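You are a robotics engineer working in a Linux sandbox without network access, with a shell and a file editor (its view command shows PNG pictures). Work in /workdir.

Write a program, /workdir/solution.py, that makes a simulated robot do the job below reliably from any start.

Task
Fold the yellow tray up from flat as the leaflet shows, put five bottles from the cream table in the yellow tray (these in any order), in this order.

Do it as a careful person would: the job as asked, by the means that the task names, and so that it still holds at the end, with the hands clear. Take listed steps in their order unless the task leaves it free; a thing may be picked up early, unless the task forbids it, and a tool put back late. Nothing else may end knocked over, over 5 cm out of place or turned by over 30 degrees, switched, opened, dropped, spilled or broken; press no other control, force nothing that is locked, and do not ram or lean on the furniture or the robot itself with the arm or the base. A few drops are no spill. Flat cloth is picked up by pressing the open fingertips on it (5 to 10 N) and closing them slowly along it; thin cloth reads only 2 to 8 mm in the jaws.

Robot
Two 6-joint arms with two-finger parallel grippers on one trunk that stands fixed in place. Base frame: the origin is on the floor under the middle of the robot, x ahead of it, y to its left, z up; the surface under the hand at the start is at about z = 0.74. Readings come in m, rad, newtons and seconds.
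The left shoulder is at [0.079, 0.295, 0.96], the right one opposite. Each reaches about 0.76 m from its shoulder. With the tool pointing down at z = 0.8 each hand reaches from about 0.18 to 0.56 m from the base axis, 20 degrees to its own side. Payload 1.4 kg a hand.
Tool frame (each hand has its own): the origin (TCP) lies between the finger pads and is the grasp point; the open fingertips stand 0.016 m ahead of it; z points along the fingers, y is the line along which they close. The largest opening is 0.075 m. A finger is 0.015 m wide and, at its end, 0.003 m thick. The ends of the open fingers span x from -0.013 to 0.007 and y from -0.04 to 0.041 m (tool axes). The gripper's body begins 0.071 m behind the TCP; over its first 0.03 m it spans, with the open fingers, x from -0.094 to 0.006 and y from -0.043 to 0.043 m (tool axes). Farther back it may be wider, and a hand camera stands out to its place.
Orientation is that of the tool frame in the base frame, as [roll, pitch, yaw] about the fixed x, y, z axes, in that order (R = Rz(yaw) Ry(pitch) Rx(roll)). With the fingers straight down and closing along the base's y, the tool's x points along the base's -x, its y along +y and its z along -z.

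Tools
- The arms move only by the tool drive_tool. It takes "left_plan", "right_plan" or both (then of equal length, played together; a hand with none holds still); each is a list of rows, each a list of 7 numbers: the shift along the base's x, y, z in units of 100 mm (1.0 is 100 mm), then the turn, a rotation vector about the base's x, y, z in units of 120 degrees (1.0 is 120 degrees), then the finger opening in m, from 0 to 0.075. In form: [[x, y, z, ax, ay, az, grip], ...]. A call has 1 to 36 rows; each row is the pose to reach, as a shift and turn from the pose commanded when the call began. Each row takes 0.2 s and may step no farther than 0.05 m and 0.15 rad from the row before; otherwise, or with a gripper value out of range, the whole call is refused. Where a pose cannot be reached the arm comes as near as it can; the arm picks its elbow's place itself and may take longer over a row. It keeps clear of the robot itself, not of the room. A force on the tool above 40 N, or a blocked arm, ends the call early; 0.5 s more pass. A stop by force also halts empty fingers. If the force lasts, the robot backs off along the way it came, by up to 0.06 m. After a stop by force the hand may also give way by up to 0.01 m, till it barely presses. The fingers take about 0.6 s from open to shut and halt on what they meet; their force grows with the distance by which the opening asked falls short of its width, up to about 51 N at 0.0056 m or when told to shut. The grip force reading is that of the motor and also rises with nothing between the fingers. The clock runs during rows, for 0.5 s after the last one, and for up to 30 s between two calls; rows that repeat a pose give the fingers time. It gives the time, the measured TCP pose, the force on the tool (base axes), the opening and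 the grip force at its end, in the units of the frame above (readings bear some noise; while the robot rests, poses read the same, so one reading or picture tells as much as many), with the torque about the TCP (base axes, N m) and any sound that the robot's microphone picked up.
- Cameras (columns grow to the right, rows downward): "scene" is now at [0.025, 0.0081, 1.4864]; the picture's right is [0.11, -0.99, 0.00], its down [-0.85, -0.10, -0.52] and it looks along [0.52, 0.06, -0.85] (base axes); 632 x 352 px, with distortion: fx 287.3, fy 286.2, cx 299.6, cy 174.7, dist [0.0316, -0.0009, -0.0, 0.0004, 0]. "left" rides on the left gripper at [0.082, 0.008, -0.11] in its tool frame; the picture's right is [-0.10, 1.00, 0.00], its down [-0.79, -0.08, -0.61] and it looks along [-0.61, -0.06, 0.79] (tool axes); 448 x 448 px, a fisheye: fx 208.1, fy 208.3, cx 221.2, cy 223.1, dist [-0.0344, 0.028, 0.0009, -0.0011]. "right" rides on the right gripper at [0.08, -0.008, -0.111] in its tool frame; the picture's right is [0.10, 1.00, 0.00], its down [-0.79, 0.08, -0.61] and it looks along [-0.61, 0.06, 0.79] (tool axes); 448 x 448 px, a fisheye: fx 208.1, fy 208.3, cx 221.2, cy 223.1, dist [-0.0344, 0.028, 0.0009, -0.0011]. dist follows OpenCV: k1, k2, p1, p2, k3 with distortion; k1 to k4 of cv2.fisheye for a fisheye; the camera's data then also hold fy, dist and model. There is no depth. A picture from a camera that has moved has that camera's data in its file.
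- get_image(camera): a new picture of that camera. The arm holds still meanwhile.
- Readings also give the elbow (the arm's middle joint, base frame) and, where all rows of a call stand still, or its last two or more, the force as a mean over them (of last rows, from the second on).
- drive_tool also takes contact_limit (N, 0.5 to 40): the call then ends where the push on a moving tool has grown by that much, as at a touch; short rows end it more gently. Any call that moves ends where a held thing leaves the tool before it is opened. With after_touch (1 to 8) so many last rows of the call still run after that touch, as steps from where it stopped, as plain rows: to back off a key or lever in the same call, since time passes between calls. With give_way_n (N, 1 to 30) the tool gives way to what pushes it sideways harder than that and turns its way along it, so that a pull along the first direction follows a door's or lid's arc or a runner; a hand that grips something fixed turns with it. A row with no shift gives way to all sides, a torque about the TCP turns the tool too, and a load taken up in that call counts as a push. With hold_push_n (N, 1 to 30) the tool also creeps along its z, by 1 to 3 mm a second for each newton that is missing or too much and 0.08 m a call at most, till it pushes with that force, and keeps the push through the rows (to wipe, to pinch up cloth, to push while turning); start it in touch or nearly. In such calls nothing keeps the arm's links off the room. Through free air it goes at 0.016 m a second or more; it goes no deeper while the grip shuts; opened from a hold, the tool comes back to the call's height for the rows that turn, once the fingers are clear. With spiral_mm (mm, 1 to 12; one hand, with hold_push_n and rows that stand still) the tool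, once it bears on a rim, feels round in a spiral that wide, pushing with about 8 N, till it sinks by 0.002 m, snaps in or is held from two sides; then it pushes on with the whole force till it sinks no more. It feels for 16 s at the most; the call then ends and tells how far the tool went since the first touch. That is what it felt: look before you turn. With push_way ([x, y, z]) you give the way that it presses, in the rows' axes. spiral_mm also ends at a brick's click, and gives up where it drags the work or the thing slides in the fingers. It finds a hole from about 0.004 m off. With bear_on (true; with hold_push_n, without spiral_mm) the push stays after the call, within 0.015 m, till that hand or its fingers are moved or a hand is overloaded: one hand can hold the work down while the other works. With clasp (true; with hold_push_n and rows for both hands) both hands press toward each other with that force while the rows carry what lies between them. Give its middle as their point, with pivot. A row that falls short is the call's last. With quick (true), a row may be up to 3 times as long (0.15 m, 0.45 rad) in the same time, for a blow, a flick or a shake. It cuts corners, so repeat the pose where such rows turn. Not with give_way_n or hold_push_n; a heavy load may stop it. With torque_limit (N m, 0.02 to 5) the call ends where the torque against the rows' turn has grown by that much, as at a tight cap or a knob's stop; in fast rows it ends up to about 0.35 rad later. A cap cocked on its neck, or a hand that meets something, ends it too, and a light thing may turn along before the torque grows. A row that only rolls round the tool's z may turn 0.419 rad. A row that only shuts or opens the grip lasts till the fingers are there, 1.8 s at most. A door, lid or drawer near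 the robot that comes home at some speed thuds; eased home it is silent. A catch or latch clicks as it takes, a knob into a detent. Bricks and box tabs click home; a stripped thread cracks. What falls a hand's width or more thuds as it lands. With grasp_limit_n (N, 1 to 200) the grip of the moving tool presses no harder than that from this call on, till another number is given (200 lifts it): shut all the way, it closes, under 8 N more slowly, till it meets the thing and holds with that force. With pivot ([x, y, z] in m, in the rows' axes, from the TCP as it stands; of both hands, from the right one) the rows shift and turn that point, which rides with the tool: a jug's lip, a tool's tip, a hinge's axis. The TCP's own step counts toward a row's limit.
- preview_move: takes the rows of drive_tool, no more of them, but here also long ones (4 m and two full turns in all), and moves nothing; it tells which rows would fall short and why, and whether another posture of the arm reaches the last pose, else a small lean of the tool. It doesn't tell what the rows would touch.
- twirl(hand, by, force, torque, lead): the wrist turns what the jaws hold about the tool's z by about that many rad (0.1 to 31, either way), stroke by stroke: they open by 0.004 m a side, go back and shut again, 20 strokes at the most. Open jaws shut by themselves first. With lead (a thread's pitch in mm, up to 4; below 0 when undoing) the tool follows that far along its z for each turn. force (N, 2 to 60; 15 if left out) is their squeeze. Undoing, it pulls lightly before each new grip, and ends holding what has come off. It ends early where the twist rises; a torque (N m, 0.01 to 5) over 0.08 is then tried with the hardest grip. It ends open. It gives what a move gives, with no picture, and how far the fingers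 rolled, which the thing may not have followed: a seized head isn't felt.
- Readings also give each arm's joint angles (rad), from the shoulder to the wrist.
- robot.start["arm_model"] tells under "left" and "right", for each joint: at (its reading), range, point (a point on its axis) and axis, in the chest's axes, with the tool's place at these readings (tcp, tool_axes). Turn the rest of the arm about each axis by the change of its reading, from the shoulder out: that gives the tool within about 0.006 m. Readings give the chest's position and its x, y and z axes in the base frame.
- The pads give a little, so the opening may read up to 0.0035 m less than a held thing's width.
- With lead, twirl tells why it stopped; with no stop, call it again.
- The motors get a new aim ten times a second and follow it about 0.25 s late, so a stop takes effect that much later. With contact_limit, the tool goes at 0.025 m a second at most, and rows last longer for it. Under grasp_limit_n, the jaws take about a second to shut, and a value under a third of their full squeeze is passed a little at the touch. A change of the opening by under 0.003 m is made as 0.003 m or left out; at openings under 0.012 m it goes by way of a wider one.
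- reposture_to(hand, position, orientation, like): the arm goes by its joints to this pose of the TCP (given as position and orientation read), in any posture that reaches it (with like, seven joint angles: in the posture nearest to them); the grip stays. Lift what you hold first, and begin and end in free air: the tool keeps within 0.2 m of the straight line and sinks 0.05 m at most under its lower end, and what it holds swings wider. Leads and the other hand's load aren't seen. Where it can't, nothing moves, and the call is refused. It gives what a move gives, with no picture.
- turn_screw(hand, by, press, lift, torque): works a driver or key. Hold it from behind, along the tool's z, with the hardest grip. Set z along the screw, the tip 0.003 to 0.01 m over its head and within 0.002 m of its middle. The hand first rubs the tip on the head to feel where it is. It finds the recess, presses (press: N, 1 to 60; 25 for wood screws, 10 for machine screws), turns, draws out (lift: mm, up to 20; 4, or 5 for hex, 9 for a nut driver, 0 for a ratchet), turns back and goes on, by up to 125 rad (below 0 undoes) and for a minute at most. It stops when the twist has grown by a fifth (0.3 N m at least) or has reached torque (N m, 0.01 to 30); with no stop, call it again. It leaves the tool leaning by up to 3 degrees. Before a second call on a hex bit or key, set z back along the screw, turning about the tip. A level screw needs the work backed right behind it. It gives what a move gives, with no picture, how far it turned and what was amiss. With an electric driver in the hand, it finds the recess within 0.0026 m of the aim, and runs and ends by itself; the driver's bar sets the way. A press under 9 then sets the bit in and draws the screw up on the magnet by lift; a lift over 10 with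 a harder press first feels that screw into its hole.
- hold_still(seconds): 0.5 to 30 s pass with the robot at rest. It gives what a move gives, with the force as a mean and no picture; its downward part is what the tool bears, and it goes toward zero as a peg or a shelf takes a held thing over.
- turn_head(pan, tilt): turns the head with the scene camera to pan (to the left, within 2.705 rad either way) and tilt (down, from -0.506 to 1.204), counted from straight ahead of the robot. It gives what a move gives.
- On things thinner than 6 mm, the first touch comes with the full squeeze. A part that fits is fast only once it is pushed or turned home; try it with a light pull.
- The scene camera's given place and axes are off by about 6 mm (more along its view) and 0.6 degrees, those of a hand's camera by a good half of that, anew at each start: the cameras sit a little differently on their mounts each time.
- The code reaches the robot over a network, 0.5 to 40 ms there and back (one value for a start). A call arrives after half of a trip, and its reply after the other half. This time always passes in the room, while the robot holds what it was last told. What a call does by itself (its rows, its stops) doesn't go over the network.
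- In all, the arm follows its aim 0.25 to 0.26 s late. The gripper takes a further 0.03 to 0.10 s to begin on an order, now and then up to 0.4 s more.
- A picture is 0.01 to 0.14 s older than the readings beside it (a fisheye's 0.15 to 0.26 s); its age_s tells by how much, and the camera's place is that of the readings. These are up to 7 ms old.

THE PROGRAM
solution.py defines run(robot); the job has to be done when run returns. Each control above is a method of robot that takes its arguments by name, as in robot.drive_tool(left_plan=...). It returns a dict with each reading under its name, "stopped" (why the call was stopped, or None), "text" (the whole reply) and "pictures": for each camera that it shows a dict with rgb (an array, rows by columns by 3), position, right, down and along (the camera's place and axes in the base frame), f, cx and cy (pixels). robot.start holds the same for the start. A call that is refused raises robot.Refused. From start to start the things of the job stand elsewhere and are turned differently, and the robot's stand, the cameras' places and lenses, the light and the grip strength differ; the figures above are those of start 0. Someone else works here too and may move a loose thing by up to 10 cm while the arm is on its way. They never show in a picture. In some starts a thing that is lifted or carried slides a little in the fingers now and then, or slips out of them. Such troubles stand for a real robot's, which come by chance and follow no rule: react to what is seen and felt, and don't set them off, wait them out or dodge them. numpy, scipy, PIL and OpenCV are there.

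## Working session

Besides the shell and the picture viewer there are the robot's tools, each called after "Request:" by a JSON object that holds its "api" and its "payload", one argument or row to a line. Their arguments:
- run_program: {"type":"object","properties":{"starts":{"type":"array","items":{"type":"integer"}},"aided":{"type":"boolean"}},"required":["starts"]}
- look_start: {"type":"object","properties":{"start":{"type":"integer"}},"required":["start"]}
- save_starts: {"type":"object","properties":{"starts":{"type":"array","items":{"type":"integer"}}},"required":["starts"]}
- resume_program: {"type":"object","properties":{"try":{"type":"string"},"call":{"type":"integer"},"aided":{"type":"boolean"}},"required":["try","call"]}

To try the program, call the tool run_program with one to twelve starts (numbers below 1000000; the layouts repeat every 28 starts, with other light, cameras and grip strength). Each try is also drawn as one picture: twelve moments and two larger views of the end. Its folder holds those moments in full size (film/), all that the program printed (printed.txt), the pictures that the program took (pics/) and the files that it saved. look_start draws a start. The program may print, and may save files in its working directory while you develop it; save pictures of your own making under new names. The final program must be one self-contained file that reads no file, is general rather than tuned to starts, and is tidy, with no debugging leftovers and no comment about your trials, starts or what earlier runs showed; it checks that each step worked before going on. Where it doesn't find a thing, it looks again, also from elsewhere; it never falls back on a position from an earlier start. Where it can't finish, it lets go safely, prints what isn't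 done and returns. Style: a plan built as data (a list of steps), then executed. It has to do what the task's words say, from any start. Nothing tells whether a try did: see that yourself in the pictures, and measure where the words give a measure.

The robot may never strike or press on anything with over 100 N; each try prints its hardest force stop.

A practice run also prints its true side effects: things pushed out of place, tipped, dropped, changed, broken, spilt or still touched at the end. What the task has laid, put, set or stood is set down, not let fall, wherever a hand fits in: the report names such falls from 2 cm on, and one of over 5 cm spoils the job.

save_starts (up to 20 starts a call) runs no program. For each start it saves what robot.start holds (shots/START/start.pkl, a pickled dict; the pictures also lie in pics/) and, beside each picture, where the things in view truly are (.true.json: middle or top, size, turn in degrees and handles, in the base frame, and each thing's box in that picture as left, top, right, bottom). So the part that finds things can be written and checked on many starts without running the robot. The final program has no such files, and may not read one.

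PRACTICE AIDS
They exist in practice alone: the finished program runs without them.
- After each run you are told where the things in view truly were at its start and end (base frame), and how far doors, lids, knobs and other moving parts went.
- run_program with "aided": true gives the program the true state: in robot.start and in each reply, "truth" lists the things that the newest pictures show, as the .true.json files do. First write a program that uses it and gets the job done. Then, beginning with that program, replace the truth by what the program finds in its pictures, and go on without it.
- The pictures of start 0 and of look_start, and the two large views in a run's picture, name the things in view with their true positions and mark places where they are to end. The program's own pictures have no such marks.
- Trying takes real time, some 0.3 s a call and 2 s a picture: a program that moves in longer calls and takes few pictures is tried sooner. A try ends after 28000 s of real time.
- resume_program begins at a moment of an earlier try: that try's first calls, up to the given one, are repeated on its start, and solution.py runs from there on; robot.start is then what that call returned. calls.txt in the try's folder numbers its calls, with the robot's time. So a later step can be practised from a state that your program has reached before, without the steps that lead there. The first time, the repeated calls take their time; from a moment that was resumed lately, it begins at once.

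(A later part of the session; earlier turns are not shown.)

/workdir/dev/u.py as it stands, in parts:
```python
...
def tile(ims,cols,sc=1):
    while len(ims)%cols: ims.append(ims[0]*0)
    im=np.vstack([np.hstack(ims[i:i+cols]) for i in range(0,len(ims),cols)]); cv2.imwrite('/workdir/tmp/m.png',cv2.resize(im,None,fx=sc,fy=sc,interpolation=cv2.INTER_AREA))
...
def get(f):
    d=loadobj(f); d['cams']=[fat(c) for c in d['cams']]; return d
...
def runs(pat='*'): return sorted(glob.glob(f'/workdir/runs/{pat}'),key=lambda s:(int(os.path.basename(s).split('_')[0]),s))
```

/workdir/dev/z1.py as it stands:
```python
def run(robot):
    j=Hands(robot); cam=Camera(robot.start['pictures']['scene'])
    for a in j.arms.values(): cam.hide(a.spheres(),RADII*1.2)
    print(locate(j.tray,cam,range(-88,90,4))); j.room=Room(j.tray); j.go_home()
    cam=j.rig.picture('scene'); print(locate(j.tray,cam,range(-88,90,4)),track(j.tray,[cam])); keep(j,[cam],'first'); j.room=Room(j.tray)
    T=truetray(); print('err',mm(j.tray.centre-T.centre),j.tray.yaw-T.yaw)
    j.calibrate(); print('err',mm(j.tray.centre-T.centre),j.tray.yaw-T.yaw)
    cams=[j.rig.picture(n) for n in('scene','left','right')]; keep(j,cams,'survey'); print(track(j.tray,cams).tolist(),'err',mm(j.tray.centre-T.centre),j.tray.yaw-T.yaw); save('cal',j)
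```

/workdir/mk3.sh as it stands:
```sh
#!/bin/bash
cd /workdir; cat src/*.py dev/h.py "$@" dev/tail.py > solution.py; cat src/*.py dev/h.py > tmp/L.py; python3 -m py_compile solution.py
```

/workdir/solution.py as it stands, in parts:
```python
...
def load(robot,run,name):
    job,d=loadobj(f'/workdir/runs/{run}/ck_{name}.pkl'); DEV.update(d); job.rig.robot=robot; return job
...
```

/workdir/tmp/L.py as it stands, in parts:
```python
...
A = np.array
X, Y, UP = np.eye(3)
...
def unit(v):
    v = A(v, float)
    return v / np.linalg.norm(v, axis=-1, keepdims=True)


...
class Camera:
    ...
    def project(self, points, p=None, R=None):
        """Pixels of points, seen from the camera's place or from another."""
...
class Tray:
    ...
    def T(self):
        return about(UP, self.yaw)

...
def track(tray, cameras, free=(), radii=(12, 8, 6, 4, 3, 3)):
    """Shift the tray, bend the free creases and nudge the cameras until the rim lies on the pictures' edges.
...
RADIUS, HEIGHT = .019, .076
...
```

View /workdir/start0/pics/000_scene.png

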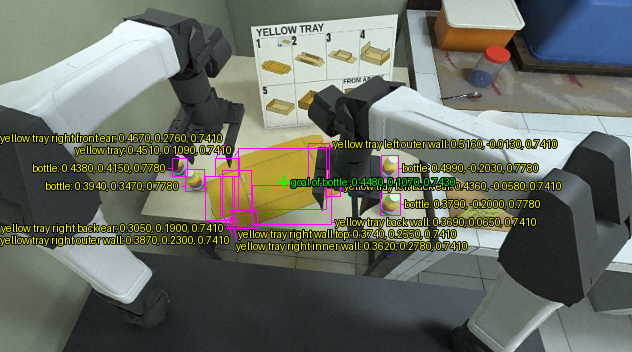

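```bash
cd /workdir && for r in 052 053 054 055 056 057; do echo "=== $r"; ls runs/${r}_start19 | tr '\n' ' '; echo; cut -c1-170 runs/${r}_start19/out.txt | head -42; done
```

```text
=== 052
calls.txt ck_far.pkl film film.png out.txt pics printed.txt solution.py x_free1.pkl x_free1.png x_let1.pkl x_let1.png x_top1.pkl x_top1.png 
pin1 5.1 hold ('left', 0.083, np.float64(0.03), -15, -10, 90) {'reach': 13, 'table': 18, 'body': 296, 'tray': 10} work ('right', np.float64(-0.03), np.int64(8), 20, 90) {
hold [83.5 31.2  0.9] [ -0.1   0.2 -18.9] gap 305 
preload [79.4 31.5 -0.4] [ -3.3   0.3 -18.9] gap 304 
   reading [3.7, 0.2, 21.6]
  land [-125.9  -29.7    5.8] [ 0.  -0.2  0.6] 108 91
  land [-119.6  -29.     0.7] [-0.1 -0.3  0.6] 111 87
  land [-120.9  -29.2    0.4] [-0.1 -0.1 -1. ] 110 88
  land [-127.2  -29.4   -0. ] [ 0.  -0.5  0.8] 111 94
   in lag [55.2 10.  17. ] [ 1.1  0.3 -0.5] [ 7.5 -0.   0. ] 58 
   3 lag [60.8 12.9 19.9] [ 0.7  0.1 -1. ] [ 7.5 -0.   0.2] 61 
   8 lag [62.  14.1 22.4] [-0.  -0.6  0.8] [7.6 0.  0.5] 62 
   10 lag [61.2 12.4 20.4] [ 0.1 -0.5  1. ] [ 7.7 -0.   0.7] 64 
   12 lag [61.5 12.2 20.7] [ 0.  -0.5  0.8] [7.8 0.  0.4] 64 
   15 lag [60.8 11.3 18.3] [ 0.  -0.5  0.8] [ 7.8  0.  -0. ] 64 
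   20 lag [58.7  9.2 14.8] [-0.3 -0.7  1.7] [ 7.7 -0.  -0.7] 65 
   25 lag [58.5  6.2 15.7] [ 0.5  0.2 -1.2] [ 7.6 -0.  -1.4] 58 
   30 lag [55.2  4.2 12.7] [ 0.  -0.1  0.2] [ 7.5 -0.  -2. ] 53 
   40 lag [48.6 -1.4  1.2] [-0.5 -0.2  1.9] [ 7.   0.  -3.3] 40 
   50 lag [41.6 -4.4 -6.4] [-0.6 -0.3  2.3] [ 6.4  0.  -4.5] 27 
   58 lag [ 36.2  -6.9 -12.1] [-0.2 -0.   1. ] [ 5.7 -0.  -5.3] 17 
top [  7.  -36.  146.4] [-0.1  0.   0.7] gap 17 
   45 lag [13.7 -3.4 -5.2] [-0.2  0.3  0.4] [ 2.1 -0.  -2.1] 58 
   35 lag [12.1 -1.1 -0.1] [ 0.3  0.8 -2.1] [ 1.6  0.  -1.1] 70 
   25 lag [ 6.7 -1.1 -0.9] [-0.2  0.2  0.8] [ 0.9  0.  -0.4] 91 
   20 lag [ 0.3 -2.4 -2.1] [-0.5 -0.1  2.2] [0. 0. 0.] 94 
let [-136.9  -30.    63.3] [-0.1 -0.   0.7] gap 120 
free [81.8 22.  61.9] [-0.1  0.2 -1.2] gap 106 
CHECKPOINT far call 64
cpu 5 s
=== 053
calls.txt ck_pinch.pkl film film.png out.txt pics printed.txt solution.py x_wa1.pkl x_wa1.png x_wp1.pkl x_wp1.png 
wall ('left', 0.112, 75, 0, 90) {'reach': 8, 'table': 16, 'body': 77}
 tip [140.7 104.5  31.3] 83
   down lag [ 4.1 -1.6  1.9] [-0.5 -0.3 -2. ] [0. 0. 0.] 384 w+=24 e++=36
   close lag [-0.1  0.7 -2.9] [0.  0.1 1.5] [0. 0. 0.] 376 w+=25 e++=27
   close lag [ 0.7  0.1 -1.9] [-0.1 -0.2 -0.4] [0. 0. 0.] 370 w+=30 e++=-2
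 width 0.0036 tip [107.6 112.2  24.3] 75
CHECKPOINT pinch call 71
   note: 72 ['stopped in row 2 (left hand): the held thing left the tool; the commanded pose is now the measured one']
 call last):
  File "solution.py", line 928, in run
    try: _run(Spy(robot))
         ~~~~^^^^^^^^^^^^
  File "solution.py", line 923, in run
    wallswing(j,h,1,u,gam,roll,[80,90,100,115,130,143,-30,143,120,100,88]); release(j,h); save('far',j)
    ~~~~~~~~~^^^^^^^^^^^^^^^^^^^^^^^^^^^^^^^^^^^^^^^^^^^^^^^^^^^^^^^^^^^^^
  File "solution.py", line 914, in wallswing
    w=wallway(t,s,u,al,gam,roll,d0,F=F); j.rig.move(h,[w],turn_step=.08); R=t.T.T@a.pose()[1]; nrm=R[:,1]*np.sign(R[:,1]@swing(s*X,al+90))
                                         ~~~~~~~~~~^^^^^^^^^^^^^^^^^^^^^
  File "solution.py", line 326, in move
    self.drive(side, q, grips, (arm.levers(q, tools) @ forces[..., None])[..., 0], forces, **options)
    ~~~~~~~~~~^^^^^^^^^^^^^^^^^^^^^^^^^^^^^^^^^^^^^^^^^^^^^^^^^^^^^^^^^^^^^^^^^^^^^^^^^^^^^^^^^^^^^^^
  File "solution.py", line 350, in drive
    raise Trouble(f"the {side} arm was stopped: {reply['stopped'] or 'out of reach'}")
<run_path>.Trouble: the left arm was stopped: stopped in row 2 (left hand): the held thing left the tool; the commanded pose is now the measured one

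cpu 1 s
=== 054
calls.txt ck_far.pkl ck_pinch.pkl film film.png out.txt pics printed.txt solution.py x_rel.pkl x_rel.png x_wa1.pkl x_wa1.png x_wp1.pkl x_wp1.png x_wtop1.pkl x_wtop1.png 
   down lag [ 0.9 -0.4  0.7] [ -0.   -0.1 -12.4] [  0.   0. -12.] 369 w+=22 e++=36 o+=2
   0.05 lag [-0.1 -0.  -2.1] [ -0.1   0.2 -11.1] [  0.   0. -12.] 366 w+=22 e++=36 o+=1
   0.04 lag [ 3.9  0.3 -1.2] [ -0.4   0.1 -11.1] [  0.   0. -12.] 365 w+=22 e++=36 o+=1
   0.03 lag [10.3  0.   2.3] [ -0.6  -0.4 -13.2] [  0.   0. -12.] 364 w+=28 e++=36 o+=1
   0.02 lag [14.6  0.2  8.1] [ -0.6  -0.9 -14.5] [  0.   0. -12.] 362 w+=37 e++=36 o+=1
   0.01 lag [15.6  0.2 16.1] [  0.2  -1.7 -17.8] [  0.   0. -12.] 358 w+=51 e++=36 o+=1
   0 lag [10.6 -0.3 24.4] [  1.6  -2.6 -21.8] [  0.   0. -12.] 352 w+=70 e++=30 o+=1
   0 lag [11.1 -0.5 24.4] [  1.6  -2.5 -21.8] [  0.   0. -12.] 352 w+=70 e++=30 o+=1
 width 0.007 [ 73.2 106.1  27.6]
CHECKPOINT pinch call 77
100 hand 99.4 lag [-0.9 -5.9 25. ] [  4.9  -2.9 -17.4] w 0.006 w+=82 e++=25 o+=1 0 [0.435, 0.049, 0.742]
115 hand 115.7 lag [  5.  -11.4  25.9] [ 10.8  -4.8 -22.3] w 0.0066 w+=96 e++=22 0 [0.448, 0.046, 0.742]
130 hand 135.8 lag [ 21.  -16.   34.9] [  4.6  -1.1 -10.9] w 0.007 w+=114 e++=23 o+=-10 t+=5 i+=3 2 [0.474, 0.044, 0.745]
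143 hand 147.1 lag [ 13.7 -14.4  23.3] [-1.6  1.8 -5. ] w 0.004 w+=137 w-=1 e++=-3 t+=1 i+=1 0 [0.48, 0.047, 0.742]
143 hand 146.9 lag [ 11.5 -13.4  21.2] [ 0.   1.2 -6.1] w 0.0032 w+=141 w-=1 e++=-11 e-+=1 o+=2 t+=1 i+=1 e+-=-15 1 [0.481, 0.048, 0.744]
120 hand 123.2 lag [ 13.7 -12.4  19.8] [  3.1  -0.6 -10.2] w 0.002 w+=123 w-=1 e++=-1 e-+=1 o+=1 t+=1 i+=1 e+-=-1 0 [0.482, 0.048, 0.741]
100 hand 104.6 lag [ 24.2 -13.1  26.3] [  0.7  -0.6 -11.3] w 0.002 w+=104 w-=1 e++=-1 e-+=1 o+=1 t+=1 i+=1 e+-=-1 0 [0.482, 0.048, 0.742]
88 hand 93.6 lag [ 28.7 -14.   27.4] [ -0.7  -0.2 -11.1] w 0.002 w+=94 w-=1 e++=-1 e-+=1 o+=1 t+=1 i+=1 e+-=-1 0 [0.48, 0.049, 0.742]
released [ 63.4 108.2  66.9] [ 0.2  0.3 -1.5] gap 349 w+=84 w-=1 e++=1 e-+=1 t+=1 i+=1 e+-=-1
CHECKPOINT far call 89
cpu 1 s
=== 055
calls.txt ck_near.pkl film film.png out.txt pics printed.txt solution.py x_earpinch.pkl x_earpinch.png x_eartop.pkl x_eartop.png x_rel.pkl x_rel.png x_wa-1.pkl x_wa-1.png 
hold [-52.2 -70.2   1.8] [  0.   -0.  -14.5] gap 341 w+=83 w-=1 e++=4 i+=1 e+-=-1 e--=1 t-=1
  land [-81.2 180.2   5.8] [0.  0.1 0.6] 130 127
  land [-84.1 181.9   0.2] [ 0.3 -0.2 -2.2] 125 128
flick [-85.9 156.7  45.3] [-0.1 -2.  -0.8] gap 107 w+=83 e++=4 e-+=49 i+=1 e+-=-1 e--=1 t-=1
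  after [-83.7 190.8  58.1] [ 0.2 -0.1 -1.4] gap 143 w+=83 e++=4 e-+=20 i+=1 e+-=-1 e--=1 t-=1
   pre lag [-1.4 -0.3 -3.3] [-0.2  0.9  2.3] [0. 0. 0.] 168 w+=83 e++=4 e-+=20 i+=1 e+-=-1 e--=1 t-=1
   up lag [-0.6  4.8 -3.2] [-0.9 -0.2  1.6] [0. 0. 0.] 126 w+=83 e++=4 e-+=64 i+=1 e+-=-1 e--=1 t-=1
pinch [-92.9 122.5  33.4] [-2.2  2.6  5.4] gap 161 w+=83 e++=4 e-+=69 i+=1 e+-=-1 e--=1 t-=1
  swing 20 lag [-0.5  2.3 -3.2] [-0.4  0.2 -1.6] [ 0.  0. -3.] 389 w+=82 w-=19 e++=4 e-+=69 i+=1 e+-=-1 e--=1 t-=1
  swing 40 lag [-0.1  2.2 -4.6] [ 0.   0.1 -1. ] [ 0.  0. -3.] 388 w+=82 w-=39 e++=4 e-+=69 i+=1 e+-=-1 e--=1 t-=1
  swing 60 lag [ 3.   1.2 -5.3] [-0.1  0.  -1.4] [ 0.  0. -3.] 402 w+=82 w-=58 e++=4 e-+=68 i+=1 e+-=-1 e--=1 t-=1
  swing 70 lag [ 2.6  1.6 -5.3] [-0.  -0.2 -1.6] [ 0.  0. -3.] 411 w+=80 w-=68 e++=1 e-+=68 i+=1 e+-=-1 e--=1 t-=1
w+=80 w-=68 e++=1 e-+=68 i+=1 e+-=-1 e--=1 t-=1 0
released [-76.5 156.   97.1] [-0.2 -0.8 -1.3] gap 395 w+=79 w-=37 e++=4 e-+=37 i+=1 e+-=-1 e--=1 t-=1
CHECKPOINT near call 118
   down lag [-3.   0.4 -1.9] [  0.2  -0.1 -12.3] [  0.   0. -12.] 308 w+=79 w-=37 e++=4 e-+=37 i+=1 e+-=-1 e--=1 t-=1
   0.05 lag [-5.4  1.  -2.7] [  0.1  -0.3 -11.4] [  0.   0. -12.] 307 w+=79 w-=37 e++=4 e-+=37 i+=1 e+-=-1 e--=1 t-=1
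   0.04 lag [-7.   2.  -2.7] [  0.5  -0.4 -12.5] [  0.   0. -12.] 306 w+=79 w-=40 e++=4 e-+=37 i+=1 e+-=-1 e--=1 t-=1
   0.03 lag [-9.3  1.6 -2.4] [  0.6  -0.4 -12.4] [  0.   0. -12.] 306 w+=79 w-=51 e++=4 e-+=37 i+=1 e+-=-1 e--=1 o-=1 t-=1
   note: 127 ['stopped in row 2 (right hand): the held thing left the tool; the commanded pose is now the measured one']
ion.py", line 925, in wallpinch
    sweep(j,h,[('down',[W(.068,.005),W(.068,0),W(.068,0,F).but(rows=3)])]+[(g,[W(g,0,F,.066).but(rows=2)]) for g in(.05,.04,.03,.02,.01,0,0)],step=.012)
    ~~~~~^^^^^^^^^^^^^^^^^^^^^^^^^^^^^^^^^^^^^^^^^^^^^^^^^^^^^^^^^^^^^^^^^^^^^^^^^^^^^^^^^^^^^^^^^^^^^^^^^^^^^^^^^^^^^^^^^^^^^^^^^^^^^^^^^^^^^^^^^^^^^^^
  File "solution.py", line 683, in sweep
    j.rig.move(h,ws,step=step); w=ws[-1]; print(' ',tag,name,'lag',mm((a.point(w.tool)-w.p)@t.T),np.round(a.felt(w.tool)@t.T,1),np.round(w.force@t.T,1),gap(j),tang())
    ~~~~~~~~~~^^^^^^^^^^^^^^^^
  File "solution.py", line 326, in move
    self.drive(side, q, grips, (arm.levers(q, tools) @ forces[..., None])[..., 0], forces, **options)
    ~~~~~~~~~~^^^^^^^^^^^^^^^^^^^^^^^^^^^^^^^^^^^^^^^^^^^^^^^^^^^^^^^^^^^^^^^^^^^^^^^^^^^^^^^^^^^^^^^
  File "solution.py", line 350, in drive
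    raise Trouble(f"the {side} arm was stopped: {reply['stopped'] or 'out of reach'}")
<run_path>.Trouble: the right arm was stopped: stopped in row 2 (right hand): the held thing left the tool; the commanded pose is now the measured one

cpu 1 s
=== 056
calls.txt ck_held.pkl film film.png out.txt pics printed.txt solution.py x_ear11.pkl x_ear11.png x_earp11.pkl x_earp11.png x_wa-1.pkl x_wa-1.png x_wp-1.pkl x_wp-1.png 
   down lag [-2.9  1.1 -1.9] [  0.1  -0.2 -12. ] [  0.   0. -12.] 316 w+=79 w-=37 e++=4 e-+=37 i+=1 e+-=-1 e--=1 t-=1
   0.05 lag [-4.   0.8 -3. ] [  0.2  -0.1 -12.2] [  0.   0. -12.] 315 w+=79 w-=37 e++=4 e-+=37 i+=1 e+-=-1 e--=1 t-=1
   0.04 lag [-6.4  1.6 -2.7] [  0.2  -0.3 -11.6] [  0.   0. -12.] 314 w+=79 w-=39 e++=4 e-+=37 i+=1 e+-=-1 e--=1 t-=1
   note: 127 ['stopped in row 2 (right hand): the held thing left the tool; the commanded pose is now the measured one']
   0.03 lag [-8.4  2.4 -3. ] [  0.3  -0.6 -11.4] [  0.   0. -12.] 315 w+=79 w-=53 e++=4 e-+=37 i+=1 e+-=-1 e--=1 t-=1
   note: 129 ['stopped in row 2 (right hand): the held thing left the tool; the commanded pose is now the measured one']
   0.02 lag [-7.1  3.1 -2.7] [  0.3  -0.6 -11.8] [  0.   0. -12.] 313 w+=79 w-=66 e++=4 e-+=37 i+=1 e+-=-1 e--=1 t-=1
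   note: 131 ['stopped in row 2 (right hand): the held thing left the tool; the commanded pose is now the measured one']
   0.01 lag [-4.6  4.1 -1.8] [  0.3  -0.5 -12.4] [  0.   0. -12.] 310 w+=79 w-=77 e++=4 e-+=37 i+=1 e+-=-1 e--=1 t-=1
   0 lag [-5.1  3.3 -1.8] [  0.2  -0.6 -11. ] [  0.   0. -12.] 311 w+=79 w-=88 e++=4 e-+=37 i+=1 e+-=-1 e--=1 t-=1
   0 lag [-5.4  3.2 -2.3] [  0.2  -0.6 -11.2] [  0.   0. -12.] 311 w+=79 w-=88 e++=4 e-+=37 i+=1 e+-=-1 e--=1 t-=1
 width 0.002 [-72.  -61.8   3.3]
CHECKPOINT held call 135
   60 lag [13.8 -3.   4.4] [-1.7  1.   2.6] [0. 0. 0.] 135 w+=83 w-=89 e++=47 e-+=37 i+=1 e+-=-1 e--=1 t-=1
   100 lag [ 4.7  1.7 -1.1] [-0.6  0.3  3.6] [0. 0. 0.] 104 w+=82 w-=89 e++=114 e-+=37 i+=1 e+-=-1 e--=1 t-=1
   140 lag [3.3 1.3 1.1] [-0.2 -0.4  1.6] [0. 0. 0.] 92 w+=79 w-=89 e++=153 e-+=37 i+=1 e+-=-1 e--=1 t-=1
   pinch lag [-4.9  3.3 -7.5] [ 0.1 -0.5  1.8] [0. 0. 0.] 74 w+=85 w-=89 e++=170 e-+=37 i+=1 e+-=-1 e--=1 t-=1
done [ 68.5 107.   77.6] [-0.8  1.6  3.9] gap 110 w+=78 w-=89 e++=93 e-+=37 i+=1 e+-=-1 e--=1 t-=1
   note: 145 ['left hand out of reach, approached as far as the arm can: row 3 (row 3: joint 6 at its end (1 is at the shoulder); short by 0.027 m and 0.052 rad)']
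Traceback (most recent call last):
  File "solution.py", line 970, in run
    try: _run(Spy(robot))
         ~~~~^^^^^^^^^^^^
  File "solution.py", line 965, in run
    earfold(j,'left',1,1,15,90); earfold(j,'left',-1,1,15,90); save('ears',j)
                                 ~~~~~~~^^^^^^^^^^^^^^^^^^^^^
  File "solution.py", line 958, in earfold
    w=wp(ph0,OPEN,.012); travel(j,h,w.but(UP*.05)); j.rig.move(h,[w],step=.015)
                         ~~~~~~^^^^^^^^^^^^^^^^^^^
  File "solution.py", line 881, in travel
    j.rig.drive(h,path,a.grip+(w.grip-a.grip)*f,np.zeros((n,6)),np.zeros((n,3)))
    ~~~~~~~~~~~^^^^^^^^^^^^^^^^^^^^^^^^^^^^^^^^^^^^^^^^^^^^^^^^^^^^^^^^^^^^^^^^^
  File "solution.py", line 356, in drive
    raise Trouble(f'the {side} arm was stopped: {stop}')
<run_path>.Trouble: the left arm was stopped: out of reach

cpu 0 s
=== 057
calls.txt ck_ears.pkl film film.png out.txt pics printed.txt solution.py x_ear-11.pkl x_ear-11.png x_ear11.pkl x_ear11.png x_earp-11.pkl x_earp-11.png x_earp11.pkl x_earp11.png 
   60 lag [14.4 -2.8  4.9] [-1.5  0.5  1.5] [0. 0. 0.] 136 w+=83 w-=89 e++=46 e-+=37 i+=1 e+-=-1 e--=1 t-=1
   100 lag [ 5.8  0.3 -1.2] [-0.6  0.4  3.6] [0. 0. 0.] 104 w+=80 w-=89 e++=116 e-+=37 i+=1 e+-=-1 e--=1 t-=1
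   140 lag [-0.6  3.  -3.4] [ 0.1 -0.5  1.5] [0. 0. 0.] 93 w+=80 w-=89 e++=150 e-+=37 i+=1 e+-=-1 e--=1 t-=1
   pinch lag [-4.3  2.3 -6.2] [ 0.1 -0.3  1.7] [0. 0. 0.] 74 w+=86 w-=89 e++=172 e-+=37 i+=1 e+-=-1 e--=1 t-=1
done [ 68.6 107.   77.2] [-0.7  1.4  3.6] gap 110 w+=78 w-=89 e++=93 e-+=37 i+=1 e+-=-1 e--=1 t-=1
   60 lag [-3.  -1.2 -2.9] [ 1.1  0.1 -1.6] [0. 0. 0.] 73 w+=78 w-=89 e++=93 e-+=66 i+=1 e+-=-1 e--=1 t-=1
   100 lag [-1.5 -0.8 -1.9] [ 0.7  0.1 -0.8] [0. 0. 0.] 44 w+=78 w-=89 e++=93 e-+=98 i+=1 e+-=-1 e--=1 t-=1
   140 lag [-0.  -0.9 -1.6] [ 0.4  0.  -0.6] [0. 0. 0.] 12 w+=78 w-=89 e++=93 e-+=133 i+=1 e+-=-1 e--=1 t-=1
   pinch lag [-5.   3.7  0.2] [ 1.1 -0.8 -3. ] [0. 0. 0.] -2 w+=78 w-=89 e++=93 e-+=170 i+=1 e+-=-1 e--=1 t-=1
done [-61.8 116.3  79.1] [ 0.5  0.6 -1. ] gap 56 w+=78 w-=89 e++=93 e-+=90 i+=1 e+-=-1 e--=1 t-=1
CHECKPOINT ears call 154
cpu 0 s
```

```bash
cd /workdir && for r in 061 062 063 067; do echo "=== $r"; cut -c1-170 runs/${r}_start19/out.txt | head -48; done; cat dev/y1.py; cat runs/067_start19/printed.txt | tail -5
```

```text
=== 061
fk err [0.5 0.2 0.6] 270.2
sync [-0.9  0.6  3. ] [-0.3  0.1  1.5] [-9.  4. -7. 12.  5.  0.] 271.0
w 0.0372
   note: 161 ['the left forearm leant on something, up to 23 N']
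   note: 162 ['the left forearm leant on something, up to 14 N']
fk err [-0.2  0.1 -0.2] 282.9
sync [-0.2  0.   0.9] [-0.2  0.   0.9] [0. 0. 0. 0. 0. 0.] 283.7
w 0.0372
   note: 167 ['the left forearm leant on something, up to 33 N', 'stopped in row 11 (left hand): the arm was blocked; the commanded pose is now the measured one']
e 1009, in run
    shift_bottle(j,'left',[.46,.326],[.46,.44]); shift_bottle(j,'left',[.341,.332],[.35,.44],lean=5); save('clear',j)
                                                 ~~~~~~~~~~~~^^^^^^^^^^^^^^^^^^^^^^^^^^^^^^^^^^^^^^^
  File "solution.py", line 1006, in shift_bottle
    v=Way([*q,.78],R,.02,tool=O); j.rig.move(h,[w.but(UP*.015,grip=.02),v.but(UP*.015),v,v.but(grip=OPEN,rows=4),v.but(UP*.09,grip=OPEN)],step=.015,grasp_limit_n=200)
                                  ~~~~~~~~~~^^^^^^^^^^^^^^^^^^^^^^^^^^^^^^^^^^^^^^^^^^^^^^^^^^^^^^^^^^^^^^^^^^^^^^^^^^^^^^^^^^^^^^^^^^^^^^^^^^^^^^^^^^^^^^^^^^^^^^^^^^
  File "solution.py", line 326, in move
    self.drive(side, q, grips, (arm.levers(q, tools) @ forces[..., None])[..., 0], forces, **options)
    ~~~~~~~~~~^^^^^^^^^^^^^^^^^^^^^^^^^^^^^^^^^^^^^^^^^^^^^^^^^^^^^^^^^^^^^^^^^^^^^^^^^^^^^^^^^^^^^^^
  File "solution.py", line 356, in drive
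    raise Trouble(f'the {side} arm was stopped: {stop}')
<run_path>.Trouble: the left arm was stopped: stopped in row 11 (left hand): the arm was blocked; the commanded pose is now the measured one

cpu 0 s
=== 062
fk err [ 0.6 -0.4  0.4] 267.0
sync [ 0.5  0.6 -3.8] [ 0.4  0.5 -0.2] [ -2. -12.  23.   0.   3.   0.] 267.8
slid [-70.6 -62.    4.1] [ -0.9  -0.3 -10.2] gap 145 w+=78 w-=86 e++=93 e-+=90 i+=1 e+-=-1 e--=1 t-=1
[ 0.463 -0.005  0.74 ]
CHECKPOINT clear call 159
ready [-31.1 232.    4.4] [0.  0.1 0.1] gap 171 w+=78 w-=86 e++=93 e-+=90 i+=1 e+-=-1 e--=1 t-=1
lifted [-76.1 -64.6  31.7] [-1.  -0.3  3. ] gap 176 w+=78 w-=75 e++=93 e-+=90 i+=1 e+-=-1 e--=1 t-=1
   in lag [-0.4  6.1 -2.9] [-0.3 -0.8  1. ] [0. 0. 0.] 153 w+=78 w-=75 e++=93 e-+=90 e+-=-1 e--=1 t-=1
   in2 lag [ 0.6 -2.3 -1.7] [-0.4 -0.7  3.3] [ 0.  -2.5  0. ] 151 w+=78 w-=75 e++=93 e-+=90 e+-=-1 e--=1 t-=1
   up lag [ 6.7 -2.9  2.5] [-0.7 -2.5  0.3] [ 0.  -2.9  0.9] 148 w+=78 w-=76 e++=93 e-+=90 o+=11 t+=7 i+=6 e+-=-1 e--=1 t-=1
down [-74.6 -67.4   3.9] [ -0.6   0.4 -10.9] gap 138 w+=78 w-=87 e++=93 e-+=90 o+=17 t+=8 i+=7 e+-=-1 e--=1 t-=1
   25 lag [ 4.8 -5.5  3.5] [-0.4 -1.8  2. ] [ 0.  -2.8  1.8] 134 w+=78 w-=87 e++=93 e-+=90 o+=19 t+=10 i+=8 e+-=-1 e--=1 t-=1
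   35 lag [ 4.5 -4.3  3.5] [-0.3 -1.9  0.4] [ 0.  -2.1  1.6] 124 w+=78 w-=87 e++=93 e-+=90 o+=28 t+=10 i+=8 e+-=-1 e--=1 t-=1
   45 lag [ 4.8 -3.4  4. ] [-0.4 -1.8  0.3] [-0.  -1.9  1.4] 113 w+=78 w-=87 e++=93 e-+=90 o+=38 t+=10 i+=8 e+-=-1 e--=1 t-=1
   55 lag [4.4 1.5 1.7] [-0.4 -2.5 -0.3] [ 0.  -1.6  1.1] 104 w+=78 w-=87 e++=93 e-+=90 o+=47 t+=8 i+=6 e+-=-1 e--=1 t-=1
   65 lag [ 3.7 -4.   6.1] [-0. -2. -1.] [-0.  -1.8  0.8] 86 w+=78 w-=87 e++=93 e-+=90 o+=62 t+=8 i+=6 e+-=-1 e--=1 t-=1
   75 lag [ 3.2 -4.6  3.2] [-0.3 -1.3  0. ] [-0.  -1.9  0.5] 72 w+=78 w-=87 e++=93 e-+=90 o+=71 t+=7 i+=6 e+-=-1 e--=1 t-=1
   85 lag [ 3.1 -4.2  2.3] [-0.2 -1.5 -0.4] [ 0.  -2.   0.2] 60 w+=78 w-=87 e++=93 e-+=90 o+=81 t+=7 i+=6 e+-=-1 e--=1 t-=1
   90 lag [ 2.6 -5.4  2. ] [-0.3 -0.9  0.5] [-0. -2.  0.] 52 w+=78 w-=87 e++=93 e-+=90 o+=87 t+=7 i+=6 e+-=-1 e--=1 t-=1
   back lag [-0.4 -0.2 -0.6] [-0.   0.4  0.9] [0. 0. 0.] 149 w+=78 w-=87 e++=93 e-+=90 o+=41 t+=1 i+=1 e+-=-1 e--=1 t-=1
CHECKPOINT flap call 179
   41.0 lag [-0.7  1.1 -2.8] [ 0.1 -0.3 -0.1] 193 w+=78 w-=87 e++=93 e-+=90 o+=43 t+=2 i+=2 e+-=-1 e--=1
   51.0 lag [-1.9  0.1 -1.2] [0.1 0.1 0.3] 177 w+=78 w-=87 e++=93 e-+=90 o+=53 t+=2 i+=2 e+-=-1 e--=1
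   61.0 lag [-1.7  2.8 -2.4] [0.  0.1 0.9] 166 w+=78 w-=87 e++=93 e-+=90 o+=61 t+=2 i+=2 e+-=-1 e--=1
   70.0 lag [-0.3  1.1  0.5] [ 0.1 -0.5  0.2] 151 w+=78 w-=87 e++=93 e-+=90 o+=70 t+=3 i+=3 e+-=-1 e--=1
   80.0 lag [-0.1  1.2 -0.7] [ 0.1 -0.7  0.3] 133 w+=78 w-=87 e++=93 e-+=90 o+=80 t+=4 i+=3 e+-=-1 e--=1
   90.0 lag [ 0.3  1.8 -0.9] [-0.1 -0.8  0.8] 114 w+=78 w-=87 e++=93 e-+=90 o+=90 t+=4 i+=3 e+-=-1 e--=1
   10 lag [-0.1  3.9  0.1] [-0.1 -1.5  0.3] 108 w+=78 w-=87 e++=93 e-+=90 o+=91 t+=8 i+=6 e+-=-1 e--=1
   20 lag [-0.3  5.5 -0.6] [ 0.  -2.8 -1.4] 101 w+=78 w-=87 e++=93 e-+=92 o+=91 t+=12 i+=10 e+-=-1 e--=1
   30 lag [ 0.2  2.5 -1.6] [ 0.  -3.4 -1.9] 91 w+=78 w-=87 e++=93 e-+=101 o+=91 t+=23 i+=12 e+-=-1 e--=1
   40 lag [ 0.2  2.5 -2.5] [-0.1 -3.7 -1.7] 83 w+=78 w-=87 e++=94 e-+=106 o+=91 t+=34 i+=12 e+-=-1 e--=1
   50 lag [-1.1 -2.9 -0.5] [-0.1 -2.9 -0.6] 72 w+=78 w-=87 e++=96 e-+=107 o+=91 t+=46 i+=11 e+-=-1 e--=1
   60 lag [-0.6 -6.9  2.6] [ 0.3 -2.3 -1.3] 63 w+=78 w-=87 e++=98 e-+=107 o+=91 t+=52 i+=11 e+-=-1 e--=1
   70 lag [-0.5 -6.4  2.8] [ 0.5 -1.3 -1.2] 58 w+=78 w-=87 e++=99 e-+=107 o+=91 t+=58 i+=12 e+-=-1 e--=1
   80 lag [-0.4 -4.3  5.9] [ 0.7 -0.8 -1.1] 55 w+=78 w-=87 e++=99 e-+=107 o+=91 t+=58 i+=16 e+-=-1 e--=1
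   90 lag [ 0.  -4.3  4.5] [ 1.1 -1.  -3.5] 51 w+=78 w-=87 e++=99 e-+=104 o+=91 t+=67 i+=16 e+-=-1 e--=1
CHECKPOINT over call 199
   100 lag [ 1.4 -5.   0.9] [ 0.9 -0.  -2.4] 50 w+=78 w-=87 e++=99 e-+=102 o+=91 t+=81 i+=16 e+-=-1 e--=1
   110 lag [ 2.5 -4.6  2.4] [ 0.8  0.4 -2.8] 52 w+=78 w-=87 e++=98 e-+=99 o+=91 t+=87 i+=17 e+-=-1 e--=1
   120 lag [ 1.7 -3.7 -1.5] [ 0.3  1.6 -0.3] 55 w+=78 w-=87 e++=94 e-+=93 o+=90 t+=98 i+=20 e+-=-1 e--=1
   130 lag [ 1.  -6.1  2.7] [ 0.4  2.1 -1.1] 55 w+=78 w-=87 e++=94 e-+=92 o+=90 t+=98 i+=22 e+-=-1 e--=1
   140 lag [ 1.  -4.8  0.6] [ 0.3  2.8 -0.6] 61 w+=78 w-=87 e++=92 e-+=92 o+=90 t+=99 i+=33 e+-=-1 e--=1
cpu 1 s
=== 063
   41.0 lag [ 0.1  0.3 -1.9] [-0.2  0.4  1. ] 192 w+=78 w-=87 e++=93 e-+=90 o+=43 t+=1 i+=1 e+-=-1 e--=1
   51.0 lag [-2.1  0.8 -0.1] [-0.1  0.8  1.6] 178 w+=78 w-=87 e++=93 e-+=90 o+=53 t+=2 i+=2 e+-=-1 e--=1
   61.0 lag [-0.8  1.8  1.2] [ 0.1 -0.2  0.5] 165 w+=78 w-=87 e++=93 e-+=90 o+=62 t+=2 i+=2 e+-=-1 e--=1
   70.0 lag [1.3 0.3 1.2] [ 0.1 -0.8 -0.6] 150 w+=78 w-=87 e++=93 e-+=90 o+=70 t+=3 i+=3 e+-=-1 e--=1
   80.0 lag [-0.7  2.6 -2.8] [-0.1 -0.7  0.4] 133 w+=78 w-=87 e++=93 e-+=90 o+=79 t+=4 i+=3 e+-=-1 e--=1
   90.0 lag [-0.4  2.4 -1.8] [-0.3 -0.5  1.8] 114 w+=78 w-=87 e++=93 e-+=90 o+=90 t+=4 i+=3 e+-=-1 e--=1
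   10 lag [-0.2  4.9  0.3] [-0.4 -1.4  1.5] 108 w+=78 w-=87 e++=93 e-+=90 o+=90 t+=7 i+=5 e+-=-1 e--=1
   20 lag [-0.7  5.9 -0.6] [-0.4 -2.5  1.2] 101 w+=78 w-=87 e++=93 e-+=92 o+=91 t+=12 i+=9 e+-=-1 e--=1
   30 lag [-0.7  6.1 -0.4] [-0.2 -4.  -0.6] 94 w+=78 w-=87 e++=93 e-+=101 o+=91 t+=17 i+=12 e+-=-1 e--=1
   40 lag [-1.  -1.6  0.8] [-0.2 -3.4  0.4] 80 w+=78 w-=87 e++=94 e-+=107 o+=91 t+=35 i+=12 e+-=-1 e--=1
   50 lag [-0.3 -8.4  6.2] [ 0.3 -2.6 -0.8] 70 w+=78 w-=87 e++=96 e-+=107 o+=91 t+=43 i+=12 e+-=-1 e--=1
   60 lag [ 0.2 -8.1  3.9] [ 0.3 -1.3 -0. ] 63 w+=78 w-=87 e++=97 e-+=107 o+=91 t+=52 i+=12 e+-=-1 e--=1
   70 lag [ 0.5 -6.1  5.7] [ 0.8 -1.2 -2.3] 59 w+=78 w-=87 e++=98 e-+=106 o+=91 t+=56 i+=12 e+-=-1 e--=1
   80 lag [ 1.  -5.1  4.8] [ 0.9 -0.7 -3.1] 55 w+=78 w-=87 e++=98 e-+=103 o+=91 t+=58 i+=18 e+-=-1 e--=1
   90 lag [ 0.9 -5.3  0.3] [ 0.8  0.3 -2.2] 50 w+=78 w-=87 e++=99 e-+=100 o+=91 t+=70 i+=19 e+-=-1 e--=1
CHECKPOINT over call 199
   100 lag [ 2.2 -5.2  1.3] [ 0.6  1.  -1.9] 50 w+=78 w-=87 e++=99 e-+=97 o+=91 t+=77 i+=21 e+-=-1 e--=1
   110 lag [ 2.1 -5.5  3.4] [ 0.5  1.7 -2. ] 51 w+=78 w-=87 e++=98 e-+=91 o+=91 t+=82 i+=21 e+-=-1 e--=1
   120 lag [ 1.2 -2.7  0.4] [ 0.1  2.4 -0.5] 55 w+=78 w-=87 e++=89 e-+=89 o+=87 t+=96 i+=21 e+-=-1 e--=1
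   130 lag [ 0.4 -4.3  3.3] [ 0.1  2.8 -0.5] 56 w+=78 w-=87 e++=89 e-+=89 o+=88 t+=98 i+=23 e+-=-1 e--=1
   140 lag [ 0.1 -3.5  1.8] [ 0.1  3.1 -0.3] 61 w+=78 w-=87 e++=89 e-+=89 o+=88 t+=98 i+=32 e+-=-1 e--=1
   140 lag [0.2 5.6 1.1] [ 0.1  2.  -2.2] 66 w+=78 w-=87 e++=89 e-+=89 o+=88 t+=98 i+=37 e+-=-1 e--=1
   145 lag [1.6 4.9 1.1] [-0.2  1.1 -3. ] 64 w+=78 w-=87 e++=89 e-+=89 o+=88 t+=98 i+=41 e+-=-1 e--=1
   152 lag [-1.7  7.5  1.8] [-0.  -0.3 -5.1] 63 w+=78 w-=87 e++=90 e-+=90 o+=90 t+=98 i+=54 e+-=-1 e--=1
   160 lag [-0.3  2.   4.9] [ 0.2 -1.1 -8.1] 62 w+=78 w-=87 e++=90 e-+=90 o+=90 t+=98 i+=59 e+-=-1 e--=1
   170 lag [-0.7  0.2  5.3] [  0.7  -1.5 -10.6] 65 w+=78 w-=87 e++=90 e-+=90 o+=90 t+=86 i+=76 e+-=-1 e--=1
   180 lag [-2.1 -1.2  5.1] [  1.2  -1.4 -11.8] 67 w+=78 w-=87 e++=91 e-+=91 o+=90 t+=74 i+=95 e+-=-1 e--=1
   squeeze lag [-1.   1.   5.6] [ 0.5 -0.2 -1.7] [0. 0. 0.] 69 w+=78 w-=87 e++=90 e-+=90 o+=90 t+=69 i+=111 e+-=-1 e--=1
w 0.0084 0
done [ -1.6 113.1  84. ] [ 0.1 -0.1  0.6] gap 74 w+=78 w-=87 e++=90 e-+=90 o+=90 t+=70 i+=106 e+-=-1 e--=1
CHECKPOINT end1 call 217
cpu 0 s
=== 067
200 0.013 0 0 0.0128 2.0 [0.1 0.3 0.4] [  0.  109.1  24.6] o 89.3 t 69.7 i 103.1 tab u 100.7 z 2.8 0
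200 0.013 0 0 0.0128 1.5 [0.1 0.3 0.4] [  0.  109.1  24.6] o 89.3 t 69.8 i 103.1 tab u 100.7 z 2.8 0
5 0 0 0 0.009 8.7 [0.1 0.2 0.7] [ -0.4 110.   24.2] o 90.0 t 69.6 i 110.5 tab u 107.0 z 2.3 0
5 0 0 0 0.009 8.6 [0.1 0.2 0.7] [ -0.4 110.   24.2] o 90.0 t 69.6 i 110.5 tab u 107.0 z 2.3 0
7 0 0 0 0.009 8.9 [0.1 0.2 0.8] [ -0.6 110.3  24.6] o 90.0 t 69.6 i 110.5 tab u 107.0 z 2.3 0
7 0 0 0 0.009 8.8 [0.1 0.2 0.8] [ -0.6 110.3  24.6] o 90.0 t 69.6 i 110.5 tab u 107.0 z 2.3 0
7 0 0.003 3 0.0092 9.1 [ 0.2 -0.2 -3.9] [  0.8 110.1  25.9] o 89.9 t 71.7 i 108.4 tab u 106.9 z 2.1 0
7 0 0.006 5 0.0092 9.1 [ 0.4 -0.3 -7.1] [  0.1 109.5  25.2] o 89.7 t 76.6 i 103.7 tab u 106.9 z 1.5 0
200 0.013 0 0 0.0132 0.0 [0.1 0.3 2. ] [ -1.6 111.1  22.1] o 89.5 t 76.9 i 102.0 tab u 105.7 z 1.5 0
200 0.0105 0 0 0.0104 0.3 [0.1 0.2 1.8] [ -1.8 112.   22.1] o 89.5 t 77.1 i 101.9 tab u 105.8 z 1.5 0
200 0.0105 0 0 0.0104 0.0 [0.1 0.2 1.8] [ -1.8 112.   22.1] o 89.5 t 77.1 i 101.9 tab u 105.8 z 1.5 0
   note: 226 ['heard: click, click']
200 0.0105 0.003 4 0.0104 0.4 [-0.3  0.5 -0.6] [ -0.7 110.8  14.6] o 89.5 t 80.5 i 98.6 tab u 105.8 z 1.1 1
200 0.013 0 0 0.0134 0.0 [ 0.3 -0.1  1.1] [ -3.6 113.2  17.1] o 89.5 t 80.5 i 98.5 tab u 105.7 z 1.1 1
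200 0.0095 0 0 0.0096 4.0 [ 0.3 -0.1  0.7] [ -2.5 112.2  19.1] o 89.6 t 80.9 i 99.5 tab u 106.9 z 1.1 1
200 0.0095 0.003 4 0.0096 3.9 [ 0.3 -0.1 -4.6] [ -1.8 110.9  20.7] o 89.6 t 80.9 i 99.5 tab u 106.9 z 1.1 1
200 0.0095 0.006 8 0.0096 3.7 [-0.   0.4 -6.2] [ -1.7 109.9  11.5] o 89.6 t 82.5 i 98.0 tab u 107.0 z 0.9 1
cpu 0 s
def run(robot):
    j=load(robot,'066_start19','sq'); t=j.tray; h='left'; a=j.rig.arms[h]; e=1
    Rl=pose(10,0,0); w=Way(t.at([0,e*.109,.024]),t.T@Rl,0,rows=3)
    def go(F,g,dz=0,D=0):
        j.rig.move(h,[w.but(-UP*dz,rows=1,force=-UP*D,grip=g),w.but(-UP*dz,rows=4,force=-UP*D,grip=g)],grasp_limit_n=F); print(F,g,dz,D,a.width,j.rig.reply[h+'_gripper_force'],np.round(a.felt()@t.T,1),mm(t.local(a.point())),tab(e),j.rig.clicks)
    for c in((200,.013),(200,.013),(5,0),(5,0),(7,0),(7,0),(7,0,.003,3),(7,0,.006,5),(200,.013),(200,.0105),(200,.0105),(200,.0105,.003,4),(200,.013),(200,.0095),(200,.0095,.003,4),(200,.0095,.006,8)): go(*c)
```

```bash
cd /workdir && for r in 055 056 057 062 063 064 065 066; do echo "== $r"; awk '/^def run\(robot\)/{c++} c==1' runs/${r}_start19/solution.py | sed -n '1,/^_run/p' | cut -c1-330 | head -9; done; python3 - <<'E'
import json,glob
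d=json.load(open(glob.glob('/workdir/shots/3/pics/*scene*.true.json')[0])); d=d if isinstance(d,list) else d['things']
for t in d:
    if 'tray ' not in t['name']: print(str(t)[:260])
E
cat dev/t5.py
```

```text
== 055
def run(robot):
    j=load(robot,'054_start19','far'); t=j.tray; truelook(j)
    away(j,'left'); hold(j,'right',-.05,-.07,pose(15,10,0),15)
    earswing(j,'left',-1,1,35,70,holder='right'); save('near',j)
    away(j,'left'); wallpinch(j,'right',-1,-.06,20,90); save('held',j)
_run=run
== 056
def run(robot):
    j=load(robot,'055_start19','near'); t=j.tray; truelook(j)
    away(j,'left'); wallpinch(j,'right',-1,-.07,20,90); save('held',j)
    earfold(j,'left',1,1,15,90); earfold(j,'left',-1,1,15,90); save('ears',j)
_run=run
== 057
def run(robot):
    j=load(robot,'056_start19','held'); t=j.tray; truelook(j)
    earfold(j,'left',1,1,15,90); earfold(j,'left',-1,1,15,-90); save('ears',j)
_run=run
== 062
def run(robot):
    j=load(robot,'057_start19','ears'); t=j.tray; truelook(j)
    j.rig.move('left',[j.rig.arms['left'].aim().but(UP*.03+Y*.05)]); sync(j,'left'); slide(j,'right',-.04,-.05); save('clear',j)
    flapup(j,'left',1,10); save('flap',j); roll(j,'left',1,10)
_run=run
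== 063
def run(robot):
    j=load(robot,'062_start19','flap'); t=j.tray
    roll(j,'left',1,10); latch(j,'left',1,10); save('end1',j)
_run=run
== 064
def run(robot):
    j=load(robot,'063_start19','end1'); t=j.tray; h='left'; a=j.rig.arms[h]; e=1
    R=t.T@pose(10,0,0); w=Way(t.at([0,e*.110,.022]),R,.03)
    sweep(j,h,[('down',[w.but(UP*.04),w]),('sq',[w.but(grip=.002,rows=5),w.but(grip=.002,rows=3)])]+[(F,[w.but(grip=.002,force=-UP*F,rows=3)]) for F in(4,8,12,16,20,0)],step=.012); print(j.rig.clicks)
    sweep(j,h,[('open',[w.but(grip=.03,rows=4),w.but(UP*.05,grip=.03)])]); truelook(j,h,'a')
    w=Way(t.at([0,e*.109,.052]),R,0,tool=corner(R,-UP))
    sweep(j,h,[('over',[w.but(UP*.02,rows=4),w.but(rows=2)])]+[(F,[w.but(force=-UP*F,rows=3)]) for F in(4,8,12,16,20,0)]+[('off',[w.but(UP*.03)])],step=.012); print(j.rig.clicks); truelook(j,h,'b'); print(tang())
_run=run
== 065
def run(robot):
    j=load(robot,'063_start19','over'); t=j.tray; h='left'; a=j.rig.arms[h]; e=1; r=.035
    d=e*Y; C=A([0,e*.110,.051]); Rl=pose(10,0,0)
    def over(ph,m):
        p=C+swing(UP,ph,-d)*r+swing(d,ph)*.0052; g=min(.06,.1145+m-p@d)
        return Way(t.at(p),t.T@Rl,g,tool=fingerpt(Rl,-d,g))
    l=push(j,h,[(ph,[over(ph,m).but(rows=2)]) for ph,m in((105,.02),(120,.018),(135,.012),(145,.004),(152,0))],load=a.felt(over(140,0).tool),cap=16); print(tab(e)); save('near',j)
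    w=Way(t.at([0,e*.109,.02]),t.T@Rl,0,rows=3)
    for F in(5,5,7,7,9,9,12,12,16,16,22):
== 066
def run(robot):
    j=load(robot,'065_start19','near'); t=j.tray; h='left'; a=j.rig.arms[h]; e=1
    Rl=pose(10,0,0); w=Way(t.at([0,e*.109,.024]),t.T@Rl,0,rows=3)
    def go(F,dz=0,D=0):
        j.rig.move(h,[w.but(-UP*dz,rows=4,force=-UP*D)],grasp_limit_n=F); print(F,dz,D,a.width,j.rig.reply[h+'_gripper_force'],np.round(a.felt()@t.T,1),mm(t.local(a.point())),tab(e),j.rig.clicks)
    for F in(30,40,200,200,30,15,10,8,8): go(F)
    save('sq',j)
    for F,dz,D in((8,0,4),(8,.003,6),(8,.006,8),(12,.006,10),(12,.009,12),(16,.009,16),(16,.012,16)): go(F,dz,D)
_run=run
{'name': 'yellow tray', 'centre': [0.413, 0.193, 0.741], 'size': [0.226, 0.138, 0.003], 'yaw': -114.0, 'tilt': 0, 'foot_top_z': [0.74, 0.743], 'box': [229, 141, 309, 215]}
{'name': 'bottle', 'centre': [0.409, 0.437, 0.778], 'size': [0.038, 0.038, 0.076], 'yaw': -12.0, 'tilt': 0, 'foot_top_z': [0.74, 0.816], 'box': [192, 158, 202, 165]}
{'name': 'bottle', 'centre': [0.373, -0.139, 0.778], 'size': [0.038, 0.038, 0.076], 'yaw': -179.0, 'tilt': 0, 'foot_top_z': [0.74, 0.816], 'box': [376, 200, 396, 221]}
{'name': 'bottle', 'centre': [0.324, 0.456, 0.778], 'size': [0.038, 0.038, 0.076], 'yaw': -77.0, 'tilt': 0, 'foot_top_z': [0.74, 0.816], 'box': [164, 165, 185, 187]}
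{'name': 'bottle', 'centre': [0.432, -0.091, 0.778], 'size': [0.038, 0.038, 0.076], 'yaw': -85.0, 'tilt': 0, 'foot_top_z': [0.74, 0.816], 'box': [372, 177, 381, 198]}
{'name': 'bottle', 'centre': [0.511, 0.502, 0.778], 'size': [0.038, 0.038, 0.076], 'yaw': 123.0, 'tilt': 0, 'foot_top_z': [0.74, 0.816]}
exec(open('/workdir/dev/u.py').read())
ims=[]
for r in runs('068*'):
    d=get(r+'/x_survey.pkl'); t=d['tray']; cams=d['cams']; track(t,cams); room=Room(t); b=A([x['centre'] for x in d['bottles']])
    room.find_edges(cams,t); t0=time.time(); room.find_bottles(cams,t); t1=time.time()-t0; room.find_leaflet(cams[0],t); a,lo,hi=room.leaflet
    print(r[-7:],'near %.2f l %.2f r %.2f'%(room.near,room.left-t.centre[1],room.right-t.centre[1]),'leaf %.2f w %.2f'%(lo[0]-t.centre[:2]@a[:,0],hi[1]-lo[1]),[(int(o.score*100),int(np.linalg.norm(b-o.middle,axis=1).min()*1000)) if o.standing else 'L%.2f'%o.score for o in room.bottles],'%.1fs'%t1)
    print('   ',[[int(100*refine(Bottle([*p[:2],.74]),[c],t)) for c in cams] for p in b])
    ims.append(topview(cams[0],room,t,b))
tile(ims,3,1.2)
```

```bash
cd /workdir && ./mk3.sh dev/z1.py && cat > dev/t6.py <<'E'
exec(open('/workdir/dev/u.py').read())
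rows=[]
for r in runs('068*')[::1]:
    d=get(r+'/x_survey.pkl'); t=d['tray']; cams=d['cams']; track(t,cams); T=d['all']['']; off=t.centre-[*T['centre'][:2],.74]
    row=[]
    for b in d['bottles'][:5]:
        f=A([*b['centre'][:2],.74])+off
        for c in (cams[0],cams[1] if f[1]>t.centre[1] else cams[2]):
            side=unit(np.cross(UP,c.p-f)); fr=np.cross(side,UP)
            W,H=np.meshgrid(np.arange(-.035,.035,.0007),np.arange(.1,-.015,-.0007))
            P=f+UP*H[...,None]+side*W[...,None]+fr*np.sqrt(np.maximum(RADIUS**2-W**2,0))[...,None]*0+fr*.015
            px=c.project(P).astype(np.float32); im=cv2.remap(c.rgb,px[...,0],px[...,1],cv2.INTER_LINEAR)[:,:,::-1].copy()
            for h in(0,.02,.04,.06,.08): cv2.line(im,(0,int((.1-h)/.0007)),(8,int((.1-h)/.0007)),(0,0,255),1)
            row.append(im)
    while len(row)<10: row.append(row[0]*0)
    rows+=row
tile(rows,10,1.2)
E
python3 dev/t6.py
```

```text
(no output)
```

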